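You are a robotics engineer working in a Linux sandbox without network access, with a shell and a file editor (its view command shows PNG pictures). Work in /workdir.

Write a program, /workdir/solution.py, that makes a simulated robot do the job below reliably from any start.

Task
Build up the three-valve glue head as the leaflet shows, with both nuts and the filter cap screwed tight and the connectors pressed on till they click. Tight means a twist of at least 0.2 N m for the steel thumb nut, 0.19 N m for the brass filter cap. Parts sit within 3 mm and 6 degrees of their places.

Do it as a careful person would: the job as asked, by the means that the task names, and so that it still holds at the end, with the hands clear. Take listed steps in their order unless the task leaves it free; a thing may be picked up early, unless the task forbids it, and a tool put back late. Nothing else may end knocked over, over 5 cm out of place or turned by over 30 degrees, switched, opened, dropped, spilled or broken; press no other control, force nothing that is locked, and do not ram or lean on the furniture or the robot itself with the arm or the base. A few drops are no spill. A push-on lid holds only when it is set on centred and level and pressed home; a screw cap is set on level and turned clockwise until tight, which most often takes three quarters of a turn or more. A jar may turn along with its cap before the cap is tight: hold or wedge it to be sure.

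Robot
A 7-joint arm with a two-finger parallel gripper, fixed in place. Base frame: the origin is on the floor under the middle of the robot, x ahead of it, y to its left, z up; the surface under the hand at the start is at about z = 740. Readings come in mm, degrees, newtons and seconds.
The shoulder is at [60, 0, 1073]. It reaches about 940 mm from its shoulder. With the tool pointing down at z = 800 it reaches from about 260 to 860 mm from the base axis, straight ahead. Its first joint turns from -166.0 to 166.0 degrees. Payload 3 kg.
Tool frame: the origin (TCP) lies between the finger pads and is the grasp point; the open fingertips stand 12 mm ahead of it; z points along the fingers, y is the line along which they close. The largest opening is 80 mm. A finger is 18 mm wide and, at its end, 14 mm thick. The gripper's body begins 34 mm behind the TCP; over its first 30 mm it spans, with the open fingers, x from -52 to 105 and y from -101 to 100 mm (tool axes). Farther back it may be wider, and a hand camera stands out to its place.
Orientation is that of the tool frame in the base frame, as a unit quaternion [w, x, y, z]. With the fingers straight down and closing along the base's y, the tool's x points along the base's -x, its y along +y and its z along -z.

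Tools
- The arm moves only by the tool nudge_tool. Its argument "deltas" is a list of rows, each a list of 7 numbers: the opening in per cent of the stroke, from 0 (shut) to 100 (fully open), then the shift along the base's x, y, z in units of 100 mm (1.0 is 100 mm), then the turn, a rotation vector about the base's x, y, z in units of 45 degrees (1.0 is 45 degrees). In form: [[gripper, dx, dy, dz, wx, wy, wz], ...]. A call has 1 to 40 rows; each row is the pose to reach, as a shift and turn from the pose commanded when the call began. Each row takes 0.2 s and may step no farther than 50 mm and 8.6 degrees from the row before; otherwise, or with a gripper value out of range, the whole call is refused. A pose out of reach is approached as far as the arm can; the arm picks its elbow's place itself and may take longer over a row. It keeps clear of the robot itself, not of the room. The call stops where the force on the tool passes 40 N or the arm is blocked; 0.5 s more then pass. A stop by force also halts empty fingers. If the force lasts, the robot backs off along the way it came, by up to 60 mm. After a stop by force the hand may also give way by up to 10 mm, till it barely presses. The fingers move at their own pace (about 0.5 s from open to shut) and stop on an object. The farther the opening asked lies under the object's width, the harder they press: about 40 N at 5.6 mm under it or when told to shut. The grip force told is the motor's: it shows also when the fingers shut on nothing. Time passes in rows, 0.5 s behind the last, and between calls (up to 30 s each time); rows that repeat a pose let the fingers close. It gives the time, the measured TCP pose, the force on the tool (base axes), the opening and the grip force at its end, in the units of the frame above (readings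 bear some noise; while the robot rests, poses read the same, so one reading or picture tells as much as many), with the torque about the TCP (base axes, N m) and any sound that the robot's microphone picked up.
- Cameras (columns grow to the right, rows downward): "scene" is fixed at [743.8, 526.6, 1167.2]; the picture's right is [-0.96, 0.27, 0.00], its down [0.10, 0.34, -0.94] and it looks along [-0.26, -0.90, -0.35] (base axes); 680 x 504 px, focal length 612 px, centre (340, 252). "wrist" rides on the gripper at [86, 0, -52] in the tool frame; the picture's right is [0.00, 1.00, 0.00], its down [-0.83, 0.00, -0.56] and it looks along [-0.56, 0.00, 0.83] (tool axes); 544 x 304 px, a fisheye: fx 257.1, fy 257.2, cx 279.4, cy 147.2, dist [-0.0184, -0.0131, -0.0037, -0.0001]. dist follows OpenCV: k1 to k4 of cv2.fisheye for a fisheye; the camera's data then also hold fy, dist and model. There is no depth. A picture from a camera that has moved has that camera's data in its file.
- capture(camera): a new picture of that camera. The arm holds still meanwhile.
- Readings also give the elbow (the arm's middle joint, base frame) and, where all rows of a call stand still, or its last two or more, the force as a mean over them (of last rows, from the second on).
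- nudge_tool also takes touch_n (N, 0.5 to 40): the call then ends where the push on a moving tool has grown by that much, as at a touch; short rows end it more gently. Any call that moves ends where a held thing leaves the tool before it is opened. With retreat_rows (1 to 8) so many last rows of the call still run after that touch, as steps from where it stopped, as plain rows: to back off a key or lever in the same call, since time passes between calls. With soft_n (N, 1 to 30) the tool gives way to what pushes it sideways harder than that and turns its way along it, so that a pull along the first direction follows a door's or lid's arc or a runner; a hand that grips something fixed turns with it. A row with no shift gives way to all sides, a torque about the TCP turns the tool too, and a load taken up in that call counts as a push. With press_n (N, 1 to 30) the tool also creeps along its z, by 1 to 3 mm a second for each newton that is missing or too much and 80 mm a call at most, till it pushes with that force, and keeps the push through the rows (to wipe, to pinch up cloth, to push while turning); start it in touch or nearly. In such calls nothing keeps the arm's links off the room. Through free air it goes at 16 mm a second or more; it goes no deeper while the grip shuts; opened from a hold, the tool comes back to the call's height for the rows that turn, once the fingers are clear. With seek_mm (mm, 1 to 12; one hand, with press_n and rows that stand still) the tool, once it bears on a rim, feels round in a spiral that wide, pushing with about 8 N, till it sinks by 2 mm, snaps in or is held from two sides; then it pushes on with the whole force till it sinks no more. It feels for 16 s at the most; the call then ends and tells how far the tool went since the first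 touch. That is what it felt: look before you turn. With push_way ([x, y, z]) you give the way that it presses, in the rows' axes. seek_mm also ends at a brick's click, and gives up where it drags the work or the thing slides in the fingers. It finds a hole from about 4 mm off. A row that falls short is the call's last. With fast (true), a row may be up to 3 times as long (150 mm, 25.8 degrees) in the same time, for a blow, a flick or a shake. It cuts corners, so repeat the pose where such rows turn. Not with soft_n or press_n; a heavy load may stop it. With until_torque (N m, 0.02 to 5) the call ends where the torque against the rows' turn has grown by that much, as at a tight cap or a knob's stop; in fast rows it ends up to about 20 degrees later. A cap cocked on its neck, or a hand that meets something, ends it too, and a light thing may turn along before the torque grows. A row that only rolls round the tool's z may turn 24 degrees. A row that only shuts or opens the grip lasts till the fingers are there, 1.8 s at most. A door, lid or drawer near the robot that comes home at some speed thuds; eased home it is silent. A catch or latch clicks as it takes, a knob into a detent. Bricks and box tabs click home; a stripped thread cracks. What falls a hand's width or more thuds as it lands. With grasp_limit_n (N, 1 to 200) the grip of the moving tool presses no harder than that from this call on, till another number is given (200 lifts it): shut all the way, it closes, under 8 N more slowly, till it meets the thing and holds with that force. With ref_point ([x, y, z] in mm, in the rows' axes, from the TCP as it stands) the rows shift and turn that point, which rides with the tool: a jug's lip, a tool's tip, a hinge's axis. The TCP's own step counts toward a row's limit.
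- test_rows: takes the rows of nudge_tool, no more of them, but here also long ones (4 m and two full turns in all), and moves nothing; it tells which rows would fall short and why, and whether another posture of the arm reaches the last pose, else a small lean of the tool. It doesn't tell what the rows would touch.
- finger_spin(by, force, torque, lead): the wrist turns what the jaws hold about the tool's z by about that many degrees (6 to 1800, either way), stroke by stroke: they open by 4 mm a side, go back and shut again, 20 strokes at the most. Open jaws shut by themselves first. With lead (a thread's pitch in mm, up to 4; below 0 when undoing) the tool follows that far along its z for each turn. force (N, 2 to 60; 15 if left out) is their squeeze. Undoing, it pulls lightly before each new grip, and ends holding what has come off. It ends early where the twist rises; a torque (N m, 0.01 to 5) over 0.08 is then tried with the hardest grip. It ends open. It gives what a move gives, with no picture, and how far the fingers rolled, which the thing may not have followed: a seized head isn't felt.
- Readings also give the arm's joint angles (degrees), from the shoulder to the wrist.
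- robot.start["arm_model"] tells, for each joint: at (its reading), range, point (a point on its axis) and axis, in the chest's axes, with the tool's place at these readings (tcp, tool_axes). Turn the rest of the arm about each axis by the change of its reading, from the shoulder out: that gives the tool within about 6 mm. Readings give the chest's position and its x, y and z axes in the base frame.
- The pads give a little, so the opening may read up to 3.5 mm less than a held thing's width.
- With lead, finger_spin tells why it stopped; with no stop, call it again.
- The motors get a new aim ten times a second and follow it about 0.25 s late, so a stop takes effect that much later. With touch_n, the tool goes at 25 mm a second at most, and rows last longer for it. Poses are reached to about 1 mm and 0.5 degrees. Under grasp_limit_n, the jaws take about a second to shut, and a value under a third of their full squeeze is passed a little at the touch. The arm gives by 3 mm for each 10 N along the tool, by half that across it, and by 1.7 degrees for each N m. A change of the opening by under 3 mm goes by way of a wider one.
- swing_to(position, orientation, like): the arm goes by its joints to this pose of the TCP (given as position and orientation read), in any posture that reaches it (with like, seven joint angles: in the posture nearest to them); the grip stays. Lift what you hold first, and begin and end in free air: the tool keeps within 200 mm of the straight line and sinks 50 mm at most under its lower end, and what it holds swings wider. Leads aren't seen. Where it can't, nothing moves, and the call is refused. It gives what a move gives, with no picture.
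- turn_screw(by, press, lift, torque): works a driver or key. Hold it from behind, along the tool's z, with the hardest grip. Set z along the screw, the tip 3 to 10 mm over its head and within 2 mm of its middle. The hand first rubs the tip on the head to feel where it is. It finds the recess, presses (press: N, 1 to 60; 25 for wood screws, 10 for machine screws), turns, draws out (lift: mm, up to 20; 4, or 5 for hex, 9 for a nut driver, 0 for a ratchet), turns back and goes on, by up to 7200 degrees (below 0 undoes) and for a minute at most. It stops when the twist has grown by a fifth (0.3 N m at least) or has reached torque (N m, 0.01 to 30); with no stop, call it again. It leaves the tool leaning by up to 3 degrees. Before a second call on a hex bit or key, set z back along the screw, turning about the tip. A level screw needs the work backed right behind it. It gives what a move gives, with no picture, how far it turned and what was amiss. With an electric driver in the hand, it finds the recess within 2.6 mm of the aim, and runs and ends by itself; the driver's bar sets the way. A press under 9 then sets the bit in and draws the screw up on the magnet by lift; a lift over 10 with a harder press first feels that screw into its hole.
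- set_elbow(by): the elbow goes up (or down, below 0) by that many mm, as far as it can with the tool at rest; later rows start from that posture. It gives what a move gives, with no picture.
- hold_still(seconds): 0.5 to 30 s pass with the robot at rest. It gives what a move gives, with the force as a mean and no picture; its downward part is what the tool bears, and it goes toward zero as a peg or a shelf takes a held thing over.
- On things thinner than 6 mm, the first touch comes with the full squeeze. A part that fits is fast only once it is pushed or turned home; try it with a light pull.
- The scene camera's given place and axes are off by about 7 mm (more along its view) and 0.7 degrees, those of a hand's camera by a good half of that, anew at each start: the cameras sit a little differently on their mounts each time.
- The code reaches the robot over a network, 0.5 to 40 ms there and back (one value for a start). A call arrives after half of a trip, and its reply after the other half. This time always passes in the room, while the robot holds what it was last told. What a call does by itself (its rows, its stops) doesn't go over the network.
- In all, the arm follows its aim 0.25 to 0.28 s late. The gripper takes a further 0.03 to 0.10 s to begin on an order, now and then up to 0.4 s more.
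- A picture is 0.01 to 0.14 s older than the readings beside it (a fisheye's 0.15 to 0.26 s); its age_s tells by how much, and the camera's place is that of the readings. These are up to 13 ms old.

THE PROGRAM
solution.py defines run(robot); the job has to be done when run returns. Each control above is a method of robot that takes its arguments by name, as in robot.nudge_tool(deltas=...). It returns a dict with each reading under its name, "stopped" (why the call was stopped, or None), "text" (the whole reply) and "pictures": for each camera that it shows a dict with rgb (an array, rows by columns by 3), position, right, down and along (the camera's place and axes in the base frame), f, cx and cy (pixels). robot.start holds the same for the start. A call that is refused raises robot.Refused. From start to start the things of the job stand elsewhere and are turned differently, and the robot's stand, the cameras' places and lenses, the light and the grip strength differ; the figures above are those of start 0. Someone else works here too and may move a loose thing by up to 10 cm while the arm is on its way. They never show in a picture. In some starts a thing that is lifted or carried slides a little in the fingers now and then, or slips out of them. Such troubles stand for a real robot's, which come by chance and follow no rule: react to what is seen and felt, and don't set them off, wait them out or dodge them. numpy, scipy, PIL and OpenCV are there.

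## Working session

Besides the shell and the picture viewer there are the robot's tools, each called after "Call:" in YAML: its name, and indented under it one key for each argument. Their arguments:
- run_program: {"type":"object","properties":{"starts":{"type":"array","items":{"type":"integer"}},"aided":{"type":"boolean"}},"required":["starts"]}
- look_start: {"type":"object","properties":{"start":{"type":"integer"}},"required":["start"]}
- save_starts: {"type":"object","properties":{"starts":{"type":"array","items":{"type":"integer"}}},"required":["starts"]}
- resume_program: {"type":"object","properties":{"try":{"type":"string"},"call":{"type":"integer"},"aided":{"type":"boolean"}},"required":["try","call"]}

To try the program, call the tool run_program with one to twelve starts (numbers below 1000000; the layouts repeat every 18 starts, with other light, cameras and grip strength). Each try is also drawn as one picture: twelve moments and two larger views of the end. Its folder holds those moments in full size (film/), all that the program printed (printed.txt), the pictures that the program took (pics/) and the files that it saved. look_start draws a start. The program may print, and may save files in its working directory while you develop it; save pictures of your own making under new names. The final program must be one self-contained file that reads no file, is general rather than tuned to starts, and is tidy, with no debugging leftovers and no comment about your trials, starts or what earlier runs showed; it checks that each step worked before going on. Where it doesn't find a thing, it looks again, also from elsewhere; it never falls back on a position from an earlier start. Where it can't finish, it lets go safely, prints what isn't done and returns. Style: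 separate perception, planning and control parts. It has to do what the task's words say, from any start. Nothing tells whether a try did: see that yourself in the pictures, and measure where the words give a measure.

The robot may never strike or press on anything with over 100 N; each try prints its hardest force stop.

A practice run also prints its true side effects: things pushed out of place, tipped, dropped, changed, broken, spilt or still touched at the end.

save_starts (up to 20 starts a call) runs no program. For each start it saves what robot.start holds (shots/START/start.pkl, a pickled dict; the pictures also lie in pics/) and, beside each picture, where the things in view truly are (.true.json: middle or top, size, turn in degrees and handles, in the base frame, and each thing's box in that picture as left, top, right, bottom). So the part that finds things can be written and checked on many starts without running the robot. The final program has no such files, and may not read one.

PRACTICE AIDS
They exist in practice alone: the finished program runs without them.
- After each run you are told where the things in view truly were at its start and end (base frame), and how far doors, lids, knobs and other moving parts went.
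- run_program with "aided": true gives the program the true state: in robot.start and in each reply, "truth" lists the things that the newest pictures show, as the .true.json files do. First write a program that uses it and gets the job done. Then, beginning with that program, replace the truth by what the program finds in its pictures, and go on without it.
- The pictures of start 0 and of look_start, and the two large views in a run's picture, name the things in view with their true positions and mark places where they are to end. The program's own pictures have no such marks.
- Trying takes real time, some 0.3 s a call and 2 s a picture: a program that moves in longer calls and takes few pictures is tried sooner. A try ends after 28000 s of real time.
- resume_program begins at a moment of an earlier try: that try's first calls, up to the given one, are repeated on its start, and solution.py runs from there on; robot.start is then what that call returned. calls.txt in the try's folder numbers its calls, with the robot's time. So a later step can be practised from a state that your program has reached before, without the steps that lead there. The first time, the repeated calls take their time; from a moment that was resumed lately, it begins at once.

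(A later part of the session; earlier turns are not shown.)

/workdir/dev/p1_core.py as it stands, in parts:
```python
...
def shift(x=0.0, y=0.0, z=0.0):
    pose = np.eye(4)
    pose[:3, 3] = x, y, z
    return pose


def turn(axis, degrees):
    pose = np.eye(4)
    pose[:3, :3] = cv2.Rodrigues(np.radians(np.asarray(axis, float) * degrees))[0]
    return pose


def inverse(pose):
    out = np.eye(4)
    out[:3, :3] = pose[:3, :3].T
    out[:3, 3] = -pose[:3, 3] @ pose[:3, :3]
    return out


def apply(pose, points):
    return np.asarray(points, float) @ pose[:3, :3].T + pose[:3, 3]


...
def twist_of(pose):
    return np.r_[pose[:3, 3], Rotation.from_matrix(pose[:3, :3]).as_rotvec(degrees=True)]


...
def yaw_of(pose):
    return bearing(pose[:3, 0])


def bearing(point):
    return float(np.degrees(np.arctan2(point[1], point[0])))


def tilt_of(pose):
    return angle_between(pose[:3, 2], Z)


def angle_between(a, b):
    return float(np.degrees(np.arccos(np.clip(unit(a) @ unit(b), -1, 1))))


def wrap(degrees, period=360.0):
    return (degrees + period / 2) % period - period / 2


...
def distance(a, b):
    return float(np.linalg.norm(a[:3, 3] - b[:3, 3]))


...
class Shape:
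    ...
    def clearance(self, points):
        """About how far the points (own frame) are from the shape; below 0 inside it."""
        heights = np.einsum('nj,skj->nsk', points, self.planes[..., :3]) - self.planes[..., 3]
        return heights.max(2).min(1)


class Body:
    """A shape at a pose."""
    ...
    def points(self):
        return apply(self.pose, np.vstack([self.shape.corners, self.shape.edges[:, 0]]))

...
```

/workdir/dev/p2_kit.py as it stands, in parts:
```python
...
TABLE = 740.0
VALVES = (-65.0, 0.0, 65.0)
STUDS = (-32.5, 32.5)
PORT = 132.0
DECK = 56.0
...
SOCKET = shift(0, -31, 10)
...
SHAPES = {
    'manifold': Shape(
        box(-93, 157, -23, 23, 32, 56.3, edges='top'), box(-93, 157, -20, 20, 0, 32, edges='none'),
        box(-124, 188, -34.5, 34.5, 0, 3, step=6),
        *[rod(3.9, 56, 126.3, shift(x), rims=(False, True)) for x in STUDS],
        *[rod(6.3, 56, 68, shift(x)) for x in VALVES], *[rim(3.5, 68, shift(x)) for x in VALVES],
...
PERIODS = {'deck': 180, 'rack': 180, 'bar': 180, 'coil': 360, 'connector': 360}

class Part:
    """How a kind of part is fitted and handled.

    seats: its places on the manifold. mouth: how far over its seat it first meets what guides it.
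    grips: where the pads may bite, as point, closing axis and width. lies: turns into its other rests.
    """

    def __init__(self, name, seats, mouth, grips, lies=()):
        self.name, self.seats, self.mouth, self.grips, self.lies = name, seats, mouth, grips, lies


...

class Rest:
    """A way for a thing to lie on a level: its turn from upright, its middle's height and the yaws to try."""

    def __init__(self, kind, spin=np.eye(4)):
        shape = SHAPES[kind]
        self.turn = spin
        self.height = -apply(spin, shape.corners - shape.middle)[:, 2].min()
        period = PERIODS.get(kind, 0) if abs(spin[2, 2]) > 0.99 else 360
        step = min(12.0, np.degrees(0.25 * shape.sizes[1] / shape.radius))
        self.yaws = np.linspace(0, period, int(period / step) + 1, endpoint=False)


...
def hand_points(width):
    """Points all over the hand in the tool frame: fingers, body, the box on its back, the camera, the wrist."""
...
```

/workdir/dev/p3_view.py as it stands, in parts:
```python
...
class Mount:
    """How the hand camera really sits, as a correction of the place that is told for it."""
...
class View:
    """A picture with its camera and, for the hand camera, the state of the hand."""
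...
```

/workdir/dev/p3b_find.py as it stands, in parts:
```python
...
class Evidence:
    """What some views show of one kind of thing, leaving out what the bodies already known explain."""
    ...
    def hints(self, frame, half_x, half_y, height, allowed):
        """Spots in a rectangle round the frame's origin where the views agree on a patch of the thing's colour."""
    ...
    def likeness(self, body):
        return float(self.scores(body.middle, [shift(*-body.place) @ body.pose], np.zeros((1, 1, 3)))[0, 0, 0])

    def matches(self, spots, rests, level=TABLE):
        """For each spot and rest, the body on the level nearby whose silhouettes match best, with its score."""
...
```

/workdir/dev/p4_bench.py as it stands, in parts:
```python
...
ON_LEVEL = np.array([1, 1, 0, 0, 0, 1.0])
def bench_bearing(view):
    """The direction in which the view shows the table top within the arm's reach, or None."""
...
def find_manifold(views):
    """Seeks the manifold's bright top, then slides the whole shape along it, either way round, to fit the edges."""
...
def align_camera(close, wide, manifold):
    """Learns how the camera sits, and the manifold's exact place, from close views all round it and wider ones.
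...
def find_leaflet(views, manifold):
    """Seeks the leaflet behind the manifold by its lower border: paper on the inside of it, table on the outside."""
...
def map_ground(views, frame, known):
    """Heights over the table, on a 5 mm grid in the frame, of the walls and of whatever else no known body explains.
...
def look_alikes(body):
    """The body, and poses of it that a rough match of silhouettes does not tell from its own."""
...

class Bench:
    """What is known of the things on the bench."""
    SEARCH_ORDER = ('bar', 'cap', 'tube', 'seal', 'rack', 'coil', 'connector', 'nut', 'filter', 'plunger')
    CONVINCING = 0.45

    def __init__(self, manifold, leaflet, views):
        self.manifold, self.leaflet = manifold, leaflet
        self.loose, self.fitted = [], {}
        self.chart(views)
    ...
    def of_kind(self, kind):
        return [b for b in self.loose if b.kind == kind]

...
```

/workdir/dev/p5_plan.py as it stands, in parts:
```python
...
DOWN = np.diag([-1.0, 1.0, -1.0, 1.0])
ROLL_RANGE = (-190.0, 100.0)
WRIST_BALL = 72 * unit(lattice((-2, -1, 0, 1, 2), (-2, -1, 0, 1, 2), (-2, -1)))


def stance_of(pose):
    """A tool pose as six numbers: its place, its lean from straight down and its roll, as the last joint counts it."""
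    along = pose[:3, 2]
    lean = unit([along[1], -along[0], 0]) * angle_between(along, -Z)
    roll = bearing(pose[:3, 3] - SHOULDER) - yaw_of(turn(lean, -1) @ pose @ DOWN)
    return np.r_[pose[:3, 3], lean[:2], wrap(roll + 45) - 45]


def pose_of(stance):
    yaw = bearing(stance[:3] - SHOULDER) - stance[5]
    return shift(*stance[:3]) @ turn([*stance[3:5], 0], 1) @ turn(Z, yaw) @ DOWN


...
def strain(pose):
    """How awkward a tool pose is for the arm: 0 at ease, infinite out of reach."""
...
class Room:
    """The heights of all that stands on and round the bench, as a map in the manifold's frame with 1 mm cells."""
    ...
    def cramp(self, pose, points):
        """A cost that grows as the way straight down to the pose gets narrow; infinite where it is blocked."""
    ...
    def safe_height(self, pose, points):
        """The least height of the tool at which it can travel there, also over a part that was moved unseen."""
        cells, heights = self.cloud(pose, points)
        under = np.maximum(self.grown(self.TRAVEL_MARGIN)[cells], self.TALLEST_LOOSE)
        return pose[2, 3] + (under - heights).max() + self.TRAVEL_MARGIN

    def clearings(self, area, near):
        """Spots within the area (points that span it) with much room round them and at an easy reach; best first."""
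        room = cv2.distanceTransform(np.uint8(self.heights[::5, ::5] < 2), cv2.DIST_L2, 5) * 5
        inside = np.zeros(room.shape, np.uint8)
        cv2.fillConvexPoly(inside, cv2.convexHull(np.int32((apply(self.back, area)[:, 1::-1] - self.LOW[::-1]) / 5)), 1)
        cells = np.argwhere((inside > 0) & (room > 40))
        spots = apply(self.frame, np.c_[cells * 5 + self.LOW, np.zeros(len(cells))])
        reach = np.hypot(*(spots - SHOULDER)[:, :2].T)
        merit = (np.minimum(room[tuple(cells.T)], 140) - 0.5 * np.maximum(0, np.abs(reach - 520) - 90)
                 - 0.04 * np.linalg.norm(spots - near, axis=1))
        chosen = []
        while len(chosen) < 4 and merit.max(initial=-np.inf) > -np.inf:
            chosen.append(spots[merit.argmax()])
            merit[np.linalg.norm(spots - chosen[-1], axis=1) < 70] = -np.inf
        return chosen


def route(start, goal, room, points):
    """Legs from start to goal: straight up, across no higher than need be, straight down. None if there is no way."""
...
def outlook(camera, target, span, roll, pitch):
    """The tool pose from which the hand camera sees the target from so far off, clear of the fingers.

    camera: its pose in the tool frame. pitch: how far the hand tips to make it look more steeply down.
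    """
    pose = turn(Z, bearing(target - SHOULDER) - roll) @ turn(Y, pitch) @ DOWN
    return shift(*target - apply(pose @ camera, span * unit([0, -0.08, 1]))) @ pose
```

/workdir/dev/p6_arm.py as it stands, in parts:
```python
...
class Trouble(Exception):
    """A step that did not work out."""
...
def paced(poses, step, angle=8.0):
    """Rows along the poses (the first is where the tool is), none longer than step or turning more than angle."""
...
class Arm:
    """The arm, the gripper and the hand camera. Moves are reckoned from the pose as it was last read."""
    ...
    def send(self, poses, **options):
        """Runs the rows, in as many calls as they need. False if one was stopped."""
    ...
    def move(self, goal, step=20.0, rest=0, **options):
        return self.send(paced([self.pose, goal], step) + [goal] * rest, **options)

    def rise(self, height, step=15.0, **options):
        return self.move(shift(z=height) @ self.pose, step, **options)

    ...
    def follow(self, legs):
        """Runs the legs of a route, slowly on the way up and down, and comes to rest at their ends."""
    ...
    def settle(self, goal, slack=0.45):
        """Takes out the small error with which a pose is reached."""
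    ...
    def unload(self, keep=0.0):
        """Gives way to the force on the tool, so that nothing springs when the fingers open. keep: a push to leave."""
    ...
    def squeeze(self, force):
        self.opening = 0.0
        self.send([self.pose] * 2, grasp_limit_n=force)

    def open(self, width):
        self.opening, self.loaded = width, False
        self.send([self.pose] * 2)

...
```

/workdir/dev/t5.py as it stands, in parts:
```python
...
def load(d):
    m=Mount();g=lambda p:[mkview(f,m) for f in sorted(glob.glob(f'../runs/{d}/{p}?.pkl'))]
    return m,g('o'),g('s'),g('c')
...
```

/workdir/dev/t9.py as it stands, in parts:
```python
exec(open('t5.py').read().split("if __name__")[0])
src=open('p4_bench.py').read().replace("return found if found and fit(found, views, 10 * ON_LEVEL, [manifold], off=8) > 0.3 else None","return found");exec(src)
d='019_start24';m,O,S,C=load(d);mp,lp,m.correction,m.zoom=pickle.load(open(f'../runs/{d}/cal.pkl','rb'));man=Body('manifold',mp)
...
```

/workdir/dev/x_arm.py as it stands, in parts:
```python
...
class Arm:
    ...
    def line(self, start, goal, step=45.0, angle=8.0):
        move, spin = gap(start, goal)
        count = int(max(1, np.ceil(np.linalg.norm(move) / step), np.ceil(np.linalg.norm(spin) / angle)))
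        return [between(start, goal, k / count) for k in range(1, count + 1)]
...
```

```bash
cd /workdir/dev; python3 - <<'E'
s=open('p2_kit.py').read()
a=s.index('class Part:');b=s.index('class Rest:')
new='''class Grip:
    """Where the pads may bite: a point of the part, the hand's turn about its z, the width there, and a cost."""

    def __init__(self, point, yaw, width, cost=0.0):
        self.frame, self.width, self.cost = shift(*point) @ turn(Z, yaw), width, cost


class Part:
    """How a kind of part is fitted and handled.

    seats: its places on the manifold. mouth: how far over its seat it first meets what guides it.
    lies: turns into its other rests. thread: how far over its seat it comes to rest before it is turned.
    """

    def __init__(self, name, seats, mouth, grips, lies=(), squeeze=35.0, thread=0.0):
        self.name, self.seats, self.mouth, self.grips = name, seats, mouth, grips
        self.lies, self.squeeze, self.thread = list(lies), squeeze, thread


ON_SIDES = [turn(Y, 90), turn(Y, -90), turn(X, -90)]
UPSIDE_DOWN = turn(Y, 180)

# In the order of the leaflet.
PARTS = {
    'seal': Part('seal', [shift(x, 0, DECK) for x in VALVES], 12, [Grip((0, 0, 7), 0, 25.8)], [turn(Y, 90)]),
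    'plunger': Part('plunger needle', [shift(x, 0, 46) for x in VALVES], 22, [Grip((0, 0, 38), 0, 12)], [turn(Y, 90)]),
    'tube': Part('core tube', [shift(x, 0, 64) for x in VALVES], 32, [Grip((0, 0, 27), 0, 18.8)], [turn(Y, 96.5)]),
    'coil': Part('valve coil', [shift(x, 0, 70) for x in VALVES], 34,
                 [*[Grip((0, 0, 26), yaw, 33.6) for yaw in (0, 180)],
                  *[Grip((0, 0, 22), yaw, 33.6) for yaw in (90, 270)]], [*ON_SIDES, UPSIDE_DOWN]),
    'bar': Part('clamp bar', [shift(0, 0, 104)], 22,
                [Grip((x, 0, 7.5), 0, 23.8, abs(x)) for x in (0, -16, 16, -50, 50)]),
    'nut': Part('thumb nut', [shift(x, 0, 114) for x in STUDS], 12, [Grip((0, 0, 11.5), 0, 26.4)],
                [UPSIDE_DOWN, turn(Y, 90), turn(Y, 50)], thread=7.3),
    'connector': Part('connector', [shift(x, 0, 70) @ SOCKET for x in VALVES], 8,
                      [Grip((0, 0, 14), 90, 21.4), Grip((0, 0, 14), 270, 21.4, 15),
                       *[Grip((0, -4.9, 14), yaw, 31.2, 30) for yaw in (0, 180)]], [*ON_SIDES, UPSIDE_DOWN]),
    'filter': Part('filter screen', [shift(PORT, 0, 44)], 24, [Grip((0, 0, 34), 0, 21.2)], [turn(Y, 90)], squeeze=20.0),
    'cap': Part('filter cap', [shift(PORT, 0, DECK)], 12, [Grip((0, 0, 35), 0, 39.8)], [turn(Y, 90), UPSIDE_DOWN],
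                thread=5.0),
}


'''
open('p2_kit.py','w').write(s[:a]+new+s[b:])
E
cat > p5b_grasp.py <<'E'


def fanned(kind):
    """The turns about its z that leave a part the same."""
    return [turn(Z, yaw) for yaw in range(0, 360, PERIODS.get(kind, 5))]


@functools.lru_cache(None)
def holds_of(kind):
    """Each way to hold a kind of part, as the tool's pose in its frame and the grip; from above first."""
    holds = []
    for lean, grip in itertools.product(sorted(range(-180, 180, 5), key=abs), PARTS[kind].grips):
        hold = grip.frame @ turn(Y, lean) @ DOWN @ shift(z=-BITE)
        if SHAPES[kind].clearance(apply(hold, hand_points(round(grip.width + SNUG)))).min() > 0:
            holds.append((hold, grip))
    return holds


def slant(pose):
    """The cost of a tool pose that leans, or whose fingers do not close along a level line."""
    lean, skew = angle_between(pose[:3, 2], -Z), abs(angle_between(pose[:3, 1], Z) - 90)
    return 0.6 * lean + 3 * skew if lean < 56 and skew < 16 else np.inf


def nearest_rest(kind, pose):
    """The rest into which a part settles from the pose, as its tilt, and how far it has to tip for that."""
    def tip(spin):
        return angle_between(spin[2, :3], pose[2, :3]) if kind in PERIODS else abs(tilt_of(spin) - tilt_of(pose))

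    spin = min([np.eye(4)] * (kind != 'plunger') + PARTS[kind].lies, key=tip)
    return tilt_of(spin), tip(spin)


class Grasp:
    """A pose of the tool at a part, with the opening of the fingers there and its cost."""

    def __init__(self, pose=None, opening=0, cost=np.inf):
        self.pose, self.opening, self.cost = pose, opening, cost


class Transfer:
    """One carry of a body: how it is taken, and how it is let go, on its seat or else on the table."""

    def __init__(self, body=None, grip=None, take=Grasp(), leave=Grasp(), seats=False):
        self.body, self.grip, self.take, self.leave, self.seats = body, grip, take, leave, seats
        self.cost = take.cost + leave.cost


class Planner:
    """Plans how a loose body gets to its seat. barred: tool poses that have proved to be out of reach."""

    def __init__(self, bench, body, seat, barred=()):
        self.bench, self.body, self.seat, self.barred = bench, body, seat, barred
        self.kind, self.part = body.kind, PARTS[body.kind]
        self.room = bench.room(without=body)

    def plan(self):
        """A transfer straight to the seat, or else one that leaves the part lying better; None if there is neither."""
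        for transfer in (self.direct, self.by_way_of_table):
            best = transfer()
            if np.isfinite(best.cost):
                return best
        return None

    def choose(self, options, width, plays, roll=-45.0, pull=0.03):
        """The best grasp among poses with their costs. plays: how much wider than the part the fingers may open."""
        best = Grasp()
        options = [(cost + slant(pose), pose) for cost, pose in options]
        options = [(cost + strain(pose) + pull * abs(stance_of(pose)[5] - roll), pose)
                   for cost, pose in options if cost < np.inf]
        for cost, pose in sorted(options, key=lambda option: option[0]):
            if cost >= best.cost:
                break
            if not any(distance(pose, bar) < 30 and np.linalg.norm(gap(pose, bar)[1]) < 14 for bar in self.barred):
                for rank, play in enumerate(plays):
                    opening = round(width + play)
                    total = cost + 8 * rank + self.room.cramp(pose, hand_points(opening))
                    best = min(best, Grasp(pose, opening, total), key=lambda grasp: grasp.cost)
        return best

    def taking(self, hold, grip):
        """The best grasp with the hold where the part is, and the hold that it gives with the fingertips off the ground."""
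        options, floor = [], self.body.points[:, 2].min() + 1
        for spin in fanned(self.kind):
            pose = self.body.pose @ spin @ hold
            if pose[2, 2] < -0.5:
                lift = max(0.0, floor - apply(pose, FINGERTIPS)[:, 2].min())
                options += [(grip.cost + 2 * lift, shift(z=lift) @ pose)] * bool(lift < 6.5)
        take = self.choose(options, grip.width, (2 * SNUG, SNUG))
        return take, None if take.pose is None else inverse(self.body.pose) @ take.pose

    def seating(self, hold, grip, roll):
        """The best grasp with which the part, so held, is put on its seat."""
        if (self.part.thread or self.kind == 'connector') and angle_between(hold[:3, 2], -Z) > 2:
            return Grasp()
        options = [(0.0, self.seat @ spin @ hold) for spin in fanned(self.kind)]
        return self.choose(options, grip.width, (SNUG, SNUG - 3), *((-160.0, 0.15) if self.part.thread else (roll,)))

    def direct(self):
        best = Transfer()
        for hold, grip in holds_of(self.kind):
            if slant(hold) + grip.cost < best.cost:
                take, held = self.taking(hold, grip)
                if take.cost + slant(hold) < best.cost:
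                    leave = self.seating(held, grip, stance_of(take.pose)[5])
                    best = min(best, Transfer(self.body, grip, take, leave, True), key=lambda t: t.cost)
        return best

    def by_way_of_table(self):
        """Sets the part down where there is room, tipped toward upright as far as the hand can."""
        options = []
        for hold, grip in holds_of(self.kind):
            take, held = self.taking(hold, grip)
            for lean in range(-55, 56, 5) if take.cost < np.inf else ():
                tool = turn(Y, lean) @ DOWN
                tilt, tip = nearest_rest(self.kind, tool @ inverse(held))
                height = -apply(tool @ inverse(held), self.body.shape.corners)[:, 2].min()
                fall = max(0.0, 1.5 - height - apply(tool, hand_points(round(grip.width)))[:, 2].min())
                if tip < 21 and fall < 6:
                    cost = 150 * round(tilt / 90) + 3 * tip + 3 * fall
                    options.append((take.cost + cost + slant(tool), cost, shift(z=height + fall) @ tool, held, grip, take))
        best, spots = Transfer(), self.room.clearings(self.bench.top, self.body.place)
        for least, cost, tool, held, grip, take in sorted(options, key=lambda option: option[0]):
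            if least < best.cost:
                poses = [shift(*spot) @ turn(Z, yaw) @ tool for spot in spots for yaw in range(0, 360, 15)]
                leave = self.choose([(cost + self.prospect(pose @ inverse(held)), pose) for pose in poses],
                                    grip.width, (2 * SNUG,))
                best = min(best, Transfer(self.body, grip, take, leave), key=lambda t: t.cost)
        return best

    @functools.cached_property
    def upright_holds(self):
        return [(hold, grip) for hold, grip in holds_of(self.kind)
                if slant(hold) < 1 and self.seating(hold, grip, -45.0).cost < np.inf]

    def prospect(self, pose):
        """How awkward it will be to take the part again from the pose."""
        if tilt_of(pose) > 45:
            tipping = shift(*pose[:3, 3]) @ turn(Z, bearing(pose[:3, 2])) @ turn(Y, 45) @ DOWN
            return min(100.0, strain(tipping))
        if self.kind not in PERIODS:
            return 0.0
        return min([100.0] + [grip.cost + strain(pose @ spin @ hold)
                              for hold, grip in self.upright_holds for spin in fanned(self.kind)])


def free_sweep(room, pose, points):
    """The longest span of rolls through which the upright hand turns at the pose without touching anything."""
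    rolls = np.arange(-170.0, 81.0, 5.0)
    stance = stance_of(pose)[:5]
    labels, count = ndimage.label([room.cramp(pose_of(np.r_[stance, roll]), points) <= Room.MARGINS[4] for roll in rolls])
    if not count:
        return None
    span = rolls[labels == 1 + np.bincount(labels)[1:].argmax()]
    return span[0], span[-1]
E
python3 - <<'E'
s=open('/workdir/dev/p5_plan.py').read()
s=s.replace('''ROLL_RANGE = (-190.0, 100.0)
''','''ROLL_RANGE = (-190.0, 100.0)
BITE, SNUG = 6.0, 8.0
FINGERTIPS = np.array([[-9.0, 0, 12], [9, 0, 12]])
''')
a=s.index('    def clearings');b=s.index('        spots = apply(self.frame, np.c_[cells')
s=s[:a]+'''    def clearings(self, top, near):
        """Spots on the table top (a mask with 5 mm cells) with much room round them and at an easy reach."""
        room = cv2.distanceTransform(np.uint8((self.heights[::5, ::5] < 2) & top), cv2.DIST_L2, 5) * 5
        cells = np.argwhere(room > 40)
'''+s[b:]
open('/workdir/dev/p5_plan.py','w').write(s)
E
cat > t10.py <<'E'
exec(open('d_head.py').read())
def loadbench(d):
    r=pickle.load(open(f'../runs/{d}/bench.pkl','rb'))
    b=Bench.__new__(Bench);b.manifold=Body('manifold',r['man']);b.leaflet=Body('leaflet',r['leaf']);b.loose=[Body(k,p) for k,p in r['loose']];b.fitted={};b.ground=r['ground'];b.top=r['top'];return b
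def show(t):
    if t is None: return 'NONE'
    f=lambda g:'roll %4.0f lean %2.0f op %d c %3.0f'%(stance_of(g.pose)[5],angle_between(g.pose[:3,2],-Z),g.opening,g.cost)
    return f(t.take)+' -> '+f(t.leave)+(' seat' if t.seats else ' TABLE tilt %.0f'%tilt_of(t.leave.pose@inverse(t.take.pose)@t.body.pose))
if __name__=='__main__':
  for d in sys.argv[1:]:
    b=loadbench(d);print(d)
    for kind,part in PARTS.items():
        for i,s in enumerate(part.seats):
            t0=time.time();body=b.of_kind(kind)[0];seat=b.manifold.pose@s
            P=Planner(b,body,seat);t=P.plan()
            print('  %-10s'%kind,show(t),'%.1fs'%(time.time()-t0),free_sweep(P.room,t.leave.pose,hand_points(t.leave.opening)) if part.thread else '')
            b.loose.remove(body);b.fitted[kind,i]=Body(kind,seat)
E
python3 t10.py 019_start24 019_start25
```

```text
019_start24
  seal       roll  -46 lean  0 op 42 c   0 -> roll  -47 lean  0 op 34 c   0 seat 0.1s 
  seal       roll  -70 lean  0 op 42 c   5 -> roll  -38 lean  0 op 34 c  31 seat 0.6s 
  seal       roll  -47 lean  0 op 42 c   0 -> roll   65 lean  0 op 34 c   3 seat 0.1s 
  plunger    roll  -46 lean  0 op 28 c   0 -> roll  -47 lean  0 op 20 c   0 seat 0.1s 
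  plunger    roll  -43 lean  0 op 28 c   0 -> roll  -48 lean  0 op 20 c   0 seat 0.1s 
  plunger    roll  -46 lean  0 op 28 c   3 -> roll  -55 lean  0 op 20 c   0 seat 0.1s 
  tube       roll  -57 lean  0 op 35 c   0 -> roll  -57 lean  0 op 27 c   0 seat 0.2s 
  tube       roll  -46 lean  0 op 35 c   5 -> roll  -48 lean  0 op 27 c   0 seat 0.1s 
  tube       roll  -13 lean  5 op 35 c   5 -> roll  -35 lean  5 op 27 c   4 seat 0.1s 
  coil       roll -110 lean  0 op 50 c   2 -> roll  -47 lean  0 op 50 c   0 TABLE tilt 0 0.7s 
  coil       roll -109 lean  0 op 50 c   2 -> roll  -78 lean  0 op 42 c   1 seat 0.0s 
  coil       roll    8 lean  0 op 50 c   2 -> roll  -85 lean  0 op 42 c   3 seat 0.0s 
  bar        roll  -78 lean 30 op 40 c  79 -> roll  -73 lean 30 op 32 c  18 seat 0.3s 
  nut        roll  -44 lean  0 op 42 c   8 -> roll -160 lean  0 op 34 c   0 seat 0.2s (np.float64(-170.0), np.float64(80.0))
  nut        roll  -44 lean  0 op 42 c   0 -> roll -157 lean  0 op 34 c   1 seat 0.1s (np.float64(-170.0), np.float64(80.0))
  connector  roll -108 lean 10 op 47 c  42 -> roll  -51 lean 10 op 47 c   6 TABLE tilt 0 0.5s 
  connector  roll  -59 lean  0 op 37 c   3 -> roll   13 lean  0 op 29 c   6 seat 0.0s 
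  connector  roll -101 lean  0 op 37 c   2 -> roll    5 lean  0 op 29 c   7 seat 0.0s 
  filter     roll   28 lean  5 op 37 c  14 -> roll   43 lean  5 op 29 c   3 seat 0.3s 
  cap        roll  -43 lean  0 op 56 c   0 -> roll -147 lean  0 op 48 c   2 seat 0.1s (np.float64(-150.0), np.float64(-35.0))
019_start25
  seal       roll  -43 lean  0 op 42 c   0 -> roll  -42 lean  0 op 34 c   0 seat 0.1s 
  seal       roll -130 lean  0 op 42 c   3 -> roll -118 lean  0 op 34 c  30 seat 0.6s 
  seal       roll  -11 lean  0 op 42 c   3 -> roll   65 lean  0 op 34 c   2 seat 0.1s 
  plunger    roll  -43 lean  0 op 28 c   0 -> roll  -42 lean  0 op 20 c   0 seat 0.1s 
  plunger    roll  -44 lean  0 op 28 c   0 -> roll  -48 lean  0 op 20 c   0 seat 0.1s 
  plunger    roll  -45 lean  0 op 28 c   0 -> roll  -55 lean  0 op 20 c   0 seat 0.1s 
  tube       roll   -5 lean 10 op 35 c  11 -> roll   59 lean 10 op 27 c   8 seat 0.2s 
  tube       roll  -43 lean  0 op 35 c   5 -> roll  -43 lean  0 op 27 c   0 seat 0.1s 
  tube       roll  -43 lean  0 op 35 c   0 -> roll  -45 lean  0 op 27 c   0 seat 0.1s 
  coil       roll   15 lean  0 op 50 c   2 -> roll  -72 lean  0 op 42 c   3 seat 0.0s 
  coil       roll  -71 lean  0 op 50 c   3 -> roll  -78 lean  0 op 42 c   0 seat 0.0s 
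  coil       roll -157 lean  0 op 50 c   3 -> roll  -85 lean  0 op 42 c   2 seat 0.0s 
  bar        roll   11 lean  0 op 40 c   7 -> roll  -78 lean  0 op 32 c   3 seat 0.0s 
  nut        roll  -46 lean  0 op 42 c   2 -> roll -160 lean  0 op 34 c   0 seat 0.1s (np.float64(-170.0), np.float64(80.0))
  nut        roll  -43 lean  0 op 42 c  10 -> roll -156 lean  0 op 34 c   1 seat 0.1s (np.float64(-170.0), np.float64(80.0))
  connector  roll  -11 lean  0 op 37 c   1 -> roll   20 lean  0 op 29 c   5 seat 0.0s 
  connector  roll  -38 lean  0 op 37 c  15 -> roll -167 lean  0 op 29 c  10 seat 0.0s 
  connector  roll  -64 lean  0 op 37 c  16 -> roll -175 lean  0 op 29 c  11 seat 0.0s 
  filter     roll -167 lean 15 op 37 c  15 -> roll -157 lean 15 op 29 c   9 seat 0.4s 
  cap        roll  -47 lean  0 op 56 c   0 -> roll -147 lean  0 op 48 c   2 seat 0.1s (np.float64(-150.0), np.float64(-35.0))
```

```bash
cd /workdir/dev; python3 - <<'E'
s=open('p4_bench.py').read()
a=s.index('class Bench:')
s=s[:a]+'''def refit(body, views, others, starts, doubt, frame=None):
    """The best fit of the body from several first poses, and the share of its outline that found an edge."""
    trials = [Body(body.kind, start) for start in starts]
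    shares = [fit(trial, views, doubt, others, off=3, frame=frame) for trial in trials]
    best = int(np.argmax(np.array(shares) - 0.05 * (np.arange(len(shares)) > 0)))
    return trials[best], shares[best]


class Bench:
    """What is known of the things on the bench. fitted: the bodies on their seats, by kind and number of the seat."""
    SEARCH_ORDER = ('bar', 'cap', 'tube', 'seal', 'rack', 'coil', 'connector', 'nut', 'filter', 'plunger')
    CONVINCING = 0.45

    def __init__(self, manifold, leaflet, views):
        self.manifold, self.leaflet = manifold, leaflet
        self.loose, self.fitted = [], {}
        self.chart(views)

    @property
    def bodies(self):
        return [self.manifold, self.leaflet, *self.loose, *self.fitted.values()]

    def besides(self, body):
        return [other for other in self.bodies if other is not body]

    def chart(self, views):
        self.ground, self.top = map_ground(views, self.manifold.pose, self.bodies)

    def room(self, without=None):
        return Room(self.manifold.pose, self.ground, self.besides(without))

    def seat(self, kind, index):
        if kind == 'connector':
            return self.fitted['coil', index].pose @ SOCKET
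        return self.manifold.pose @ PARTS[kind].seats[index]

    def on_table(self, points):
        cells = (apply(inverse(self.manifold.pose), points)[..., :2] - Room.LOW) // 5
        cells = np.clip(cells.astype(int), 0, np.subtract(self.top.shape, 1))
        return self.top[cells[..., 0], cells[..., 1]]

    def of_kind(self, kind):
        return [b for b in self.loose if b.kind == kind]

    def missing(self, kind):
        count = len(PARTS[kind].seats) if kind in PARTS else 1
        return count - sum(b.kind == kind for b in self.bodies)

    def is_clear(self, body):
        """Whether the body's core lies outside all that is known."""
        core = (body.points + 2 * body.middle) / 3
        return all(other.shape.clearance(apply(inverse(other.pose), core)).min() > 0 for other in self.bodies)

    def confirm(self, body, views):
        """Takes the exact place of a loose body from the views. False if they don't show it there."""
        others = self.besides(body)
        seen, share = refit(body, views, others, [body.pose], (2, 2, 0, 0, 0, 4))
        racked = body.kind == 'plunger' and tilt_of(body.pose) < 20
        merit = share if racked else share * (Evidence(body.kind, views, others).likeness(seen) + 0.3)
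        if merit > 0.8 * self.CONVINCING:
            body.pose = seen.pose
        return merit > 0.8 * self.CONVINCING

    def candidates(self, kind, views, area, spins, level):
        """Bodies of the kind that the views show in the area, each with its merit, the best first."""
        evidence = Evidence(kind, views, self.bodies)
        rests = [Rest(kind, spin) for spin in spins]
        spots = evidence.hints(*area, level + np.mean([rest.height for rest in rests]), self.on_table)
        tried, found = [], []
        for _, match in evidence.matches(spots, rests, level):
            same = any(np.linalg.norm(match.middle - b.middle) < 5 and abs(match.pose[2] - b.pose[2]).max() < 0.1
                       for b in tried)
            if not same and len(tried) < 3 * len(rests) + 3 * self.missing(kind):
                tried.append(match)
                for body in look_alikes(match):
                    share = fit(body, views, (5, 5, 0, 0, 0, 10), self.bodies, off=4)
                    if share > 0.3:
                        found.append((share * (evidence.likeness(body) + 0.3), body))
        return sorted(found, key=lambda entry: -entry[0])

    def search(self, views, area, tumbled=False):
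        """Adds the missing things that the views show in the area (a frame and two half widths)."""
        for kind in self.SEARCH_ORDER:
            if kind == 'plunger':
                self.stock_rack(views)
            spins = [np.eye(4)] * (kind != 'plunger') + (PARTS[kind].lies if tumbled and kind in PARTS else [])
            if self.missing(kind) and spins:
                for merit, body in self.candidates(kind, views, area, spins, TABLE):
                    if merit > self.CONVINCING and self.missing(kind) and self.is_clear(body):
                        self.loose.append(body)

    def stock_rack(self, views):
        for rack, slot in itertools.product(self.of_kind('rack'), RACK_SLOTS):
            body = Body('plunger', rack.pose @ slot)
            if self.missing('plunger') and all(distance(b.pose, body.pose) > 10 for b in self.of_kind('plunger')):
                if fit(body, views, ON_LEVEL, self.bodies, off=2) > 0.5:
                    self.loose.append(body)
'''
open('p4_bench.py','w').write(s)
E
cat > p7_job.py <<'E'


# ----------------------------------------------------------------------------------------------
# The job: looking round
# ----------------------------------------------------------------------------------------------


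class Lookout:
    """Takes the hand camera to where it sees what is sought, and keeps what is known of the bench."""
    SWEEP = [(x, -150) for x in (330, 110, -110, -330)] + [(x, 120) for x in (-330, -110, 110, 330)]

    def __init__(self, arm):
        self.arm, self.bench = arm, None

    def view(self, room, target, span, rolls=(0, -180, -90, 90), pitches=(25, 12, 0)):
        """A list of one view of the target, from the handiest of these stances; empty if none can be taken."""
        now, points, options = stance_of(self.arm.pose)[5], hand_points(round(self.arm.opening)), []
        for (i, roll), (j, pitch) in itertools.product(enumerate(rolls), enumerate(pitches)):
            pose = outlook(self.arm.camera, target, span, roll, pitch)
            if np.isfinite(strain(pose)) and room.safe_height(pose, points) <= pose[2, 3]:
                options.append((strain(pose) + 10 * j + 40 * (i > 1) + abs(roll - now) / 6, pose))
        for _, pose in sorted(options, key=lambda option: option[0]):
            legs = route(self.arm.pose, pose, room, points)
            if legs:
                self.arm.follow(legs)
                return [self.arm.look()]
        return []

    def overview(self, ahead):
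        """Finds the manifold and the leaflet from high up, first in the direction given and then to its sides."""
        empty, views = Room(shift(z=TABLE), np.zeros((2, 2)), []), []
        for aside in (0, 35, -35):
            for pitch in (22, -12):
                pose = turn(Z, ahead + aside) @ shift(450, 0, TABLE + 370) @ turn(Y, pitch) @ DOWN
                self.arm.follow(route(self.arm.pose, pose, empty, hand_points(10)))
                views.append(self.arm.look())
            manifold = find_manifold(views)
            leaflet = manifold and find_leaflet(views, manifold)
            if leaflet:
                self.bench = Bench(manifold, leaflet, views)
                return views
        raise Trouble('the manifold with its leaflet was not found')

    def sweep(self):
        room, frame = self.bench.room(), self.bench.manifold.pose
        return [view for x, y in self.SWEEP for view in self.view(room, apply(frame, (x, y, 0)), 300)]

    def survey(self, scene):
        """Finds the manifold, learns from it how the camera sits, and then finds the parts."""
        self.arm.opening = 10
        ahead = bench_bearing(scene)
        high = self.overview(bearing(self.arm.pose[:3, 3]) if ahead is None else ahead)
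        bench, wide, close = self.bench, self.sweep(), []
        for span in (210, 240):
            room, deck = bench.room(), apply(bench.manifold.pose, (32, 0, DECK))
            for roll in (-180, -125, -70, -15, 40, 90):
                close += self.view(room, deck, span, (roll,), (0, 10, -10, 20))
            if align_camera(close, wide, bench.manifold) > 0.5:
                break
        else:
            raise Trouble('the pictures of the manifold do not agree')
        fit(bench.leaflet, high + wide, 20 * ON_LEVEL, [bench.manifold], off=8)
        bench.chart(high + wide)
        bench.search(wide + close, (bench.manifold.pose, 540, 340))
        bench.chart(high + wide + close)

    def look_for(self, kind, near):
        """Seeks the missing parts of a kind, however they lie: round a point, and then all over the bench."""
        bench, views = self.bench, []
        self.arm.opening = 10
        if near is not None:
            room, spot = bench.room(), np.r_[near[:2], TABLE]
            for rolls in ((0, -30, 30), (-100, -120, -75), (-180, -160, 90)):
                views += self.view(room, spot, 260, rolls)
            bench.search(views, (shift(*spot), 170, 170), tumbled=True)
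        if bench.missing(kind):
            views += self.sweep()
            bench.search(views, (bench.manifold.pose, 540, 340), tumbled=True)


# ----------------------------------------------------------------------------------------------
# The job: fitting the parts
# ----------------------------------------------------------------------------------------------


class Builder:
    """Takes one part after the other to its seat, and makes sure of each before it goes on."""
    ATTEMPTS = 10
    HOVER = 50.0
    RUN_DOWN_TORQUE, FINAL_TORQUE = 0.14, 0.33

    def __init__(self, arm, lookout):
        self.arm, self.lookout, self.bench = arm, lookout, lookout.bench
        self.barred, self.done = [], set()
        self.held, self.hold, self.last_seen = None, None, None

    def build(self):
        for kind, part in PARTS.items():
            for index in range(len(part.seats)):
                self.install(kind, index)

    def install(self, kind, index):
        for _ in range(self.ATTEMPTS):
            if (kind, index) in self.done:
                return
            try:
                self.attempt(kind, index)
            except Trouble as trouble:
                print(f'{PARTS[kind].name} {index + 1}: {trouble}')
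        if (kind, index) not in self.done:
            raise Trouble(f'{PARTS[kind].name} {index + 1} could not be fitted')

    def attempt(self, kind, index):
        """One step toward having the seat filled: a part is fitted, or else laid where it can be taken better."""
        if self.bench.missing(kind):
            self.lookout.look_for(kind, self.last_seen)
        transfer = self.choose(kind, self.bench.seat(kind, index))
        transfer = self.take(transfer, self.bench.seat(kind, index))
        try:
            if transfer.seats:
                self.seat(transfer, index)
            else:
                self.set_down(transfer.leave)
        except Slip:
            self.held, self.last_seen = None, self.arm.pose[:3, 3]
            self.arm.open(transfer.leave.opening)
            raise
        except Trouble:
            if self.held:
                self.set_down(transfer.take)
            raise

    def choose(self, kind, seat):
        """The best transfer for any loose part of the kind."""
        while True:
            plans = [Planner(self.bench, body, seat, self.barred).plan() for body in self.bench.of_kind(kind)]
            if not any(plans):
                raise Trouble('no such part is in sight that the hand can get at')
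            best = min(filter(None, plans), key=lambda plan: plan.cost + 200 * (not plan.seats))
            return best

    def travel(self, goal, opening, without=None):
        points = hand_points(round(opening))
        if self.held:
            points = np.vstack([points, apply(inverse(self.hold), self.held.shape.corners)])
        legs = route(self.arm.pose, goal, self.bench.room(without), points)
        if not legs:
            raise Trouble('there is no free way for the hand')
        self.arm.follow(legs)

    def lose_sight(self, body):
        self.bench.loose.remove(body)
        self.last_seen = body.middle

    def take(self, transfer, seat):
        """Looks at the part from over it, and grips it. Gives the transfer as it was planned after that look."""
        arm, body = self.arm, transfer.body
        self.travel(shift(z=self.HOVER) @ transfer.take.pose, transfer.take.opening)
        arm.open(transfer.take.opening)
        before = body.pose
        if not self.bench.confirm(body, [arm.look()]):
            self.lose_sight(body)
            raise Trouble('it is no longer where it was')
        transfer.take.pose = body.pose @ inverse(before) @ transfer.take.pose
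        self.approach(transfer.take.pose)
        if arm.pose[2, 3] > transfer.take.pose[2, 3] + 2.5:
            arm.rise(20)
            self.lose_sight(body)
            raise Trouble('the fingers met something on their way down')
        arm.squeeze(PARTS[body.kind].squeeze)
        if not -3.5 < arm.width - transfer.grip.width < 1.5:
            width = arm.width
            arm.open(transfer.take.opening)
            arm.rise(20)
            self.lose_sight(body)
            raise Trouble(f'the fingers closed to {width:.1f} mm')
        self.hold = inverse(body.pose) @ arm.pose
        self.hold = self.hold @ shift(y=(inverse(self.hold) @ transfer.grip.frame)[1, 3])
        self.held, arm.loaded = body, True
        self.bench.loose.remove(body)
        return transfer

    def approach(self, goal):
        """Goes down to a pose near the table, feeling for what may be in the way."""
        arm = self.arm
        over = shift(z=5) @ goal
        if arm.send(paced([arm.pose, shift(z=30) @ goal, over], 10) + [over], touch_n=8) and arm.move(goal, 3, rest=1, touch_n=8):
            arm.settle(goal)
        else:
            arm.unload()

    def set_down(self, grasp):
        """Puts the part back on the table; how it then lies has to be seen."""
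        arm = self.arm
        self.travel(shift(z=30) @ grasp.pose, grasp.opening)
        self.approach(grasp.pose)
        self.let_go(grasp.opening)
        self.last_seen = arm.pose[:3, 3]

    def let_go(self, opening):
        self.arm.unload()
        self.arm.open(opening)
        self.held = None
        self.arm.rise(self.HOVER, rest=1)

    def check_hold(self, view):
        """Finds from the view how the part lies in the fingers, in which it may have slid."""
        tool = self.arm.pose
        body = Body(self.held.kind, tool @ inverse(self.hold))
        seen, share = refit(body, [view], self.bench.bodies, [shift(z=-sag) @ body.pose for sag in (0, 4, 8)],
                            (1, 0.05, 3, 0.1, 3, 0.1), tool)
        change = twist_of(inverse(body.pose) @ seen.pose)
        if share > 0.4 and (np.linalg.norm(change[:3]) > 1.2 or np.linalg.norm(change[3:]) > 2):
            self.hold = inverse(seen.pose) @ tool

    def seat(self, transfer, index):
        arm, kind = self.arm, transfer.body.kind
        part = PARTS[kind]
        spin = min(fanned(kind), key=lambda s: np.linalg.norm(
            gap(self.bench.seat(kind, index) @ s @ self.hold, transfer.leave.pose)[1]))
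        for _ in range(3):
            self.travel(shift(z=part.mouth + 15) @ self.bench.seat(kind, index) @ spin @ self.hold, transfer.leave.opening)
            view = arm.look()
            self.check_hold(view)
            if kind == 'connector':
                self.locate_coil(index, view)
            goal = self.bench.seat(kind, index) @ spin @ self.hold
            if self.insert(kind, goal):
                break
            arm.unload()
            arm.move(shift(z=part.mouth + 15) @ goal, 5)
        else:
            raise Trouble('it does not go onto its seat')
        if part.thread:
            self.screw(goal, transfer.leave.opening)
        self.let_go(transfer.leave.opening)
        self.check_seat(kind, index)

    def locate_coil(self, index, view):
        coil = self.bench.fitted['coil', index]
        held = Body(self.held.kind, self.arm.pose @ inverse(self.hold))
        seen, share = refit(coil, [view], [*self.bench.besides(coil), held], [coil.pose], (0.5, 0.5, 0.2, 0.2, 0.2, 2))
        if share > 0.4:
            coil.pose = seen.pose

    def insert(self, kind, goal):
        """Lowers the part onto its seat, feeling round for the way in if it catches. True if it went home."""
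        arm, part = self.arm, PARTS[kind]
        over = shift(z=part.mouth + 2.5) @ goal
        arm.move(over, 5, rest=1, touch_n=8)
        arm.settle(over)
        if kind == 'connector':
            arm.move(goal, 2, touch_n=3)
            arm.send([arm.pose] * 2, press_n=30, seek_mm=3)
            return 'snap' in arm.heard
        arm.move(shift(z=part.thread - 3) @ goal, 4, touch_n=8)
        if arm.pose[2, 3] > goal[2, 3] + part.thread + 1.8:
            arm.send([arm.pose] * 2, press_n=10, seek_mm=4, push_way=[0, 0, -1])
        return arm.pose[2, 3] < goal[2, 3] + part.thread + 1.8

    def stroke(self, end, pace, torque):
        """Turns the gripped part clockwise till the roll is end. Gives the angle turned and whether it met the torque."""
        arm, start = self.arm, self.arm.pose
        first = stance_of(start)[5]
        angles = np.linspace(0, end - first, int(abs(end - first) / pace) + 2)[1:]
        free = arm.send([start @ shift(z=THREAD_LEAD * a / 360) @ turn(Z, a) for a in angles], until_torque=torque)
        return stance_of(arm.pose)[5] - first, not free

    def regrip(self, place, roll, opening, force):
        arm = self.arm
        arm.open(opening)
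        start = arm.pose
        back = roll - stance_of(start)[5]
        arm.send([start @ turn(Z, a) for a in np.linspace(0, back, int(abs(back) / 22) + 2)[1:]])
        arm.settle(pose_of(np.r_[place, 0, 0, roll]), 0.6)
        arm.squeeze(force)
        arm.unload()

    def screw(self, goal, opening):
        """Runs the part down its thread with a light grip, then tightens it with the hardest."""
        arm = self.arm
        low, high = free_sweep(self.bench.room(), goal, hand_points(opening))
        place, turned = np.r_[goal[:2, 3], arm.pose[2, 3]], 0.0
        arm.loaded = False
        arm.unload(keep=3)
        for _ in range(30):
            angle, met = self.stroke(high, 20, self.RUN_DOWN_TORQUE)
            turned += angle
            place[2] = max(goal[2, 3], place[2] - THREAD_LEAD * angle / 360)
            if met:
                break
            self.regrip(place, low, opening, 20)
        self.held = None
        for _ in range(8):
            self.regrip(place, low, opening, 200)
            angle, met = self.stroke(min(high, low + 70), 2, self.FINAL_TORQUE)
            if met and angle < 10:
                return
        raise Trouble('it does not get tight')

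    def check_seat(self, kind, index):
        """Looks whether the part that was let go sits as it should. If not, it counts as loose again."""
        seat = self.bench.seat(kind, index)
        body, share = refit(Body(kind, seat), [self.arm.look()], self.bench.bodies,
                            [shift(z=up) @ seat for up in (0, 4, 8, 12)], (0.5, 0.5, 3, 1.5, 1.5, 4), seat)
        self.last_seen = seat[:3, 3]
        if share < 0.35:
            raise Trouble('it is not to be seen on its seat')
        error = twist_of(inverse(seat) @ body.pose)
        if np.linalg.norm(error[:3]) > 2.2 or np.linalg.norm(error[3:5]) > 4.5 or (kind in PERIODS and abs(error[5]) > 2.5):
            self.bench.loose.append(body)
            raise Trouble('it does not sit right')
        self.bench.fitted[kind, index] = Body(kind, seat @ turn(Z, error[5] * (kind == 'coil')))
        self.done.add((kind, index))


def run(robot):
    arm = Arm(robot)
    lookout = Lookout(arm)
    lookout.survey(View(robot.start['pictures']['scene']))
    Builder(arm, lookout).build()
E
cat > d_run.py <<'E'
# development wrapper: logs, saved views, checkpoints
exec(open('/workdir/dev/d_head.py').read())
import inspect,traceback
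T0=time.time();LOG=open('log.txt','w',buffering=1);STATE={'calls':0,'views':0,'bench':None}
def log(*a): print('[%4d %4.0fs]'%(STATE['calls'],time.time()-T0),*a,file=LOG)
def local(p):
    b=STATE['bench'];return p if b is None else apply(inverse(b.manifold.pose),p)
def callers(): return '<'.join(f.function for f in inspect.stack(0)[2:9] if f.function not in ('send','wrapped','call','run','install','build','attempt','<module>','main','_run_code','_run_module_code','run_path','_run_module_as_main','<listcomp>'))
class Proxy:
    def __init__(s,robot): s.r=robot;s.start=robot.start;s.Refused=robot.Refused
    def __getattr__(s,name):
        def call(**kw):
            STATE['calls']+=1
            r=getattr(s.r,name)(**kw);STATE['truth']=r.get('truth');STATE['reply']=r
            if name in('nudge_tool','hold_still','swing_to','finger_spin'):
                extra=' / '.join(l for l in r['text'].split('\n') if not l.startswith(('t:','position','orientation','wrist_force','torque','width','finger_force','joint','elbow','chest','truth','mean force','stops so far')))
                log('   %-28s n%-2d p%s q7 %.0f F%s Tz %.2f w %.1f t %.0f'%(callers()[:28],len(kw.get('deltas',())),np.round(local(r['position']),1),r['joint angles'][6],np.round(r.get('mean force',r['wrist_force']),0),r['torque'][2],r['width'],r['t']),{k:v for k,v in kw.items() if k!='deltas'} or '',extra[:90])
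            return r
        return call
def _look(self):
    r=self.robot.capture(camera='wrist');pic=r['pictures']['wrist'];STATE['views']+=1;name='v%03d'%STATE['views']
    pickle.dump(dict(pic=dict(pic),p=self.pose[:3,3],R=self.pose[:3,:3],width=self.width,truth=r.get('truth'),who=callers(),mount=(self.mount.correction,self.mount.zoom),
        bodies=[(b.kind,b.pose) for b in STATE['bench'].bodies] if STATE['bench'] else None,held=(STATE['builder'].held.kind,STATE['builder'].hold) if STATE.get('builder') and STATE['builder'].held else None),open(name+'.pkl','wb'))
    log('  view',name,callers());return View(pic,self.mount,self.pose,self.width)
Arm.look=_look
def spy(owner,name,after):
    old=owner[name] if isinstance(owner,dict) else getattr(owner,name)
    def wrapped(*a,**k):
        r=old(*a,**k);after(r,*a,**k);return r
    owner.__setitem__(name,wrapped) if isinstance(owner,dict) else setattr(owner,name,wrapped)
NAMES=dict(filter='screen')
def true_of(body):
    T=[t for t in STATE.get('truth') or [] if NAMES.get(body.kind,body.kind) in t['name']]
    if not T: return ''
    t=min(T,key=lambda t:np.linalg.norm(t['centre']-body.middle));return 'truth-seen %s tilt %s dyaw %.0f'%(np.round(t['centre']-body.middle,1),t['tilt'],wrap(t['yaw']-yaw_of(body.pose),PERIODS.get(body.kind,1e-6)))
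spy(globals(),'refit',lambda r,body,*a,**k:log('  refit',callers()[:24],body.kind,'share %.2f'%r[1],np.round(twist_of(inverse(body.pose)@r[0].pose),1),true_of(r[0])))
spy(Evidence,'likeness',lambda r,s,b:log('  likeness %.2f'%r) if 'confirm' in callers() else None)
spy(Bench,'candidates',lambda r,s,kind,*a:log('  candidates',kind,[('%.2f'%m,np.round(local(b.middle)),round(tilt_of(b.pose))) for m,b in r[:4]]))
spy(Bench,'__init__',lambda r,s,*a:STATE.update(bench=s))
spy(Builder,'__init__',lambda r,s,*a:STATE.update(builder=s))
def show(t):
    f=lambda g:'roll %4.0f lean %2.0f op %d c %3.0f'%(stance_of(g.pose)[5],angle_between(g.pose[:3,2],-Z),g.opening,g.cost)
    return '%s at %s tilt %.0f: '%(t.body.kind,np.round(local(t.body.middle)),tilt_of(t.body.pose))+f(t.take)+' -> '+f(t.leave)+(' seat' if t.seats else ' TABLE')
spy(Builder,'choose',lambda r,*a:log('PLAN',show(r)))
def checkpoint(builder,name):
    b=builder.bench;P=lambda x:(x.kind,x.pose)
    pickle.dump(dict(man=b.manifold.pose,leaf=b.leaflet.pose,loose=[P(x) for x in b.loose],fitted={k:x.pose for k,x in b.fitted.items()},ground=np.float16(b.ground),top=b.top,
        mount=(builder.arm.mount.correction,builder.arm.mount.zoom),camera=builder.arm.camera,opening=builder.arm.opening,done=builder.done,last_seen=builder.last_seen),open('cp%d.pkl'%STATE['calls'],'wb'))
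    log('CHECKPOINT',name)
_attempt=Builder.attempt
def attempt(self,kind,index):
    checkpoint(self,'%s %d'%(kind,index))
    try: return _attempt(self,kind,index)
    except Trouble as e: log('TROUBLE',kind,index,e);raise
Builder.attempt=attempt
def restore(robot,path):
    r=pickle.load(open(path,'rb'));arm=Arm.__new__(Arm);arm.robot=robot;arm.reading=robot.start;arm.loaded=False;arm.mount=Mount()
    arm.mount.correction,arm.mount.zoom=r['mount'];arm.camera=r['camera'];arm.opening=r['opening']
    if 'position' not in robot.start: arm.reading=robot.hold_still(seconds=0.5)
    b=Bench.__new__(Bench);b.manifold=Body('manifold',r['man']);b.leaflet=Body('leaflet',r['leaf']);b.loose=[Body(k,p) for k,p in r['loose']]
    b.fitted={k:Body(k[0],p) for k,p in r['fitted'].items()};b.ground=np.float64(r['ground']);b.top=r['top'];STATE['bench']=b
    STATE['calls']+=int(path.split('cp')[-1][:-4])
    look=Lookout(arm);look.bench=b;builder=Builder(arm,look);builder.done=r['done'];builder.last_seen=r['last_seen'];return builder
_run=run
def run(robot):
    try: _run(Proxy(robot))
    except Exception: log(traceback.format_exc());raise
    finally: log('END')
E
cat > ../solution.py <<'E'
exec(open('/workdir/dev/d_run.py').read())
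E
python3 - <<'E'
s=open('/workdir/dev/p6_arm.py').read()
print(s.count('def rise(self, height, step=15.0, **options)'))
E
```

```text
1
```

Call:
run_program:
  starts: [25]
  aided: true

```text
start 25: the program crashed; ended at 1865 s after 1043 calls; force stops 3, the hardest at 40 N; side effects: none; picture: runs/020_start25/film.png
truly, at the start (base frame, mm): small blue seal middle [503.0, 70.0, 744.0], turned 107.0 degrees; plunger needle middle [563.0, 399.0, 769.0], turned -67.0 degrees; core tube middle [765.0, 407.0, 766.0], turned -110.0 degrees; black valve coil middle [470.0, -88.0, 757.0], turned -121.0 degrees; small blue seal middle [704.0, 112.0, 744.0], turned -47.0 degrees; plunger needle middle [580.0, 357.0, 769.0], turned -67.0 degrees; core tube middle [417.0, 107.0, 766.0], turned -2.0 degrees; black valve coil middle [605.0, -371.0, 757.0], turned -57.0 degrees; small blue seal middle [488.0, 265.0, 744.0], turned 15.0 degrees; plunger needle middle [598.0, 316.0, 769.0], turned -67.0 degrees; core tube middle [604.0, 496.0, 766.0], turned 147.0 degrees; black valve coil middle [723.0, -25.0, 757.0], turned 162.0 degrees; red clamp bar middle [449.0, 5.0, 745.0], turned -10.0 degrees; short filter screen middle [653.0, 134.0, 763.0], turned -171.0 degrees; grey connector middle [644.0, -115.0, 752.0], turned -91.0 degrees; grey connector middle [679.0, -256.0, 752.0], turned 133.0 degrees
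truly, at the end (base frame, mm): small blue seal middle [590.0, 47.0, 800.0], turned 35.0 degrees; core tube middle [590.0, 47.0, 829.0], turned -92.0 degrees; black valve coil middle [576.0, 177.0, 827.0], turned -90.0 degrees; small blue seal middle [590.0, 111.0, 800.0], turned -59.0 degrees; core tube middle [589.0, 112.0, 829.0], turned -7.0 degrees; black valve coil middle [576.0, 46.0, 827.0], turned -92.0 degrees; small blue seal middle [589.0, 177.0, 800.0], turned 0.0 degrees; core tube middle [589.0, 177.0, 829.0], turned 121.0 degrees; black valve coil middle [576.0, 113.0, 827.0], turned -90.0 degrees; red clamp bar middle [589.0, 112.0, 849.0], turned 90.0 degrees; grey connector middle [644.0, -115.0, 752.0], turned -91.0 degrees; grey connector middle [679.0, -256.0, 752.0], turned 133.0 degrees; grey connector middle [705.0, -174.0, 752.0], turned 113.0 degrees; steel thumb nut middle [503.0, -397.0, 747.0], turned -71.0 degrees; steel thumb nut middle [590.0, 145.0, 861.0], turned 84.0 degrees; brass filter cap middle [607.0, -277.0, 761.0], turned -74.0 degrees
thumb nut 1: it does not get tight
thumb nut 1: the arm was stopped on its way (stopped in row 3: the force on the tool passed its limit at 40 N (the readings are from after the stop); the commanded pose is now the measured one)
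thumb nut 1: the arm was stopped on its way (stopped in row 4: the held thing left the tool; the commanded pose is now the measured one)
thumb nut 1: it does not go onto its seat
thumb nut 1: it does not go onto its seat
thumb nut 1: it does not go onto its seat
thumb nut 1: it does not go onto its seat
thumb nut 1: it does not go onto its seat
thumb nut 1: it does not go onto its seat
Traceback (most recent call last):
  File "<string>", line 66, in run
  File "/workdir/dev/p7_job.py", line 321, in run
    Builder(arm, lookout).build()
    ~~~~~~~~~~~~~~~~~~~~~~~~~~~^^
  File "/workdir/dev/p7_job.py", line 100, in build
    self.install(kind, index)
    ~~~~~~~~~~~~^^^^^^^^^^^^^
  File "/workdir/dev/p7_job.py", line 111, in install
    raise Trouble(f'{PARTS[kind].name} {index + 1} could not be fitted')
<run_path>.Trouble: thumb nut 1 could not be fitted
```

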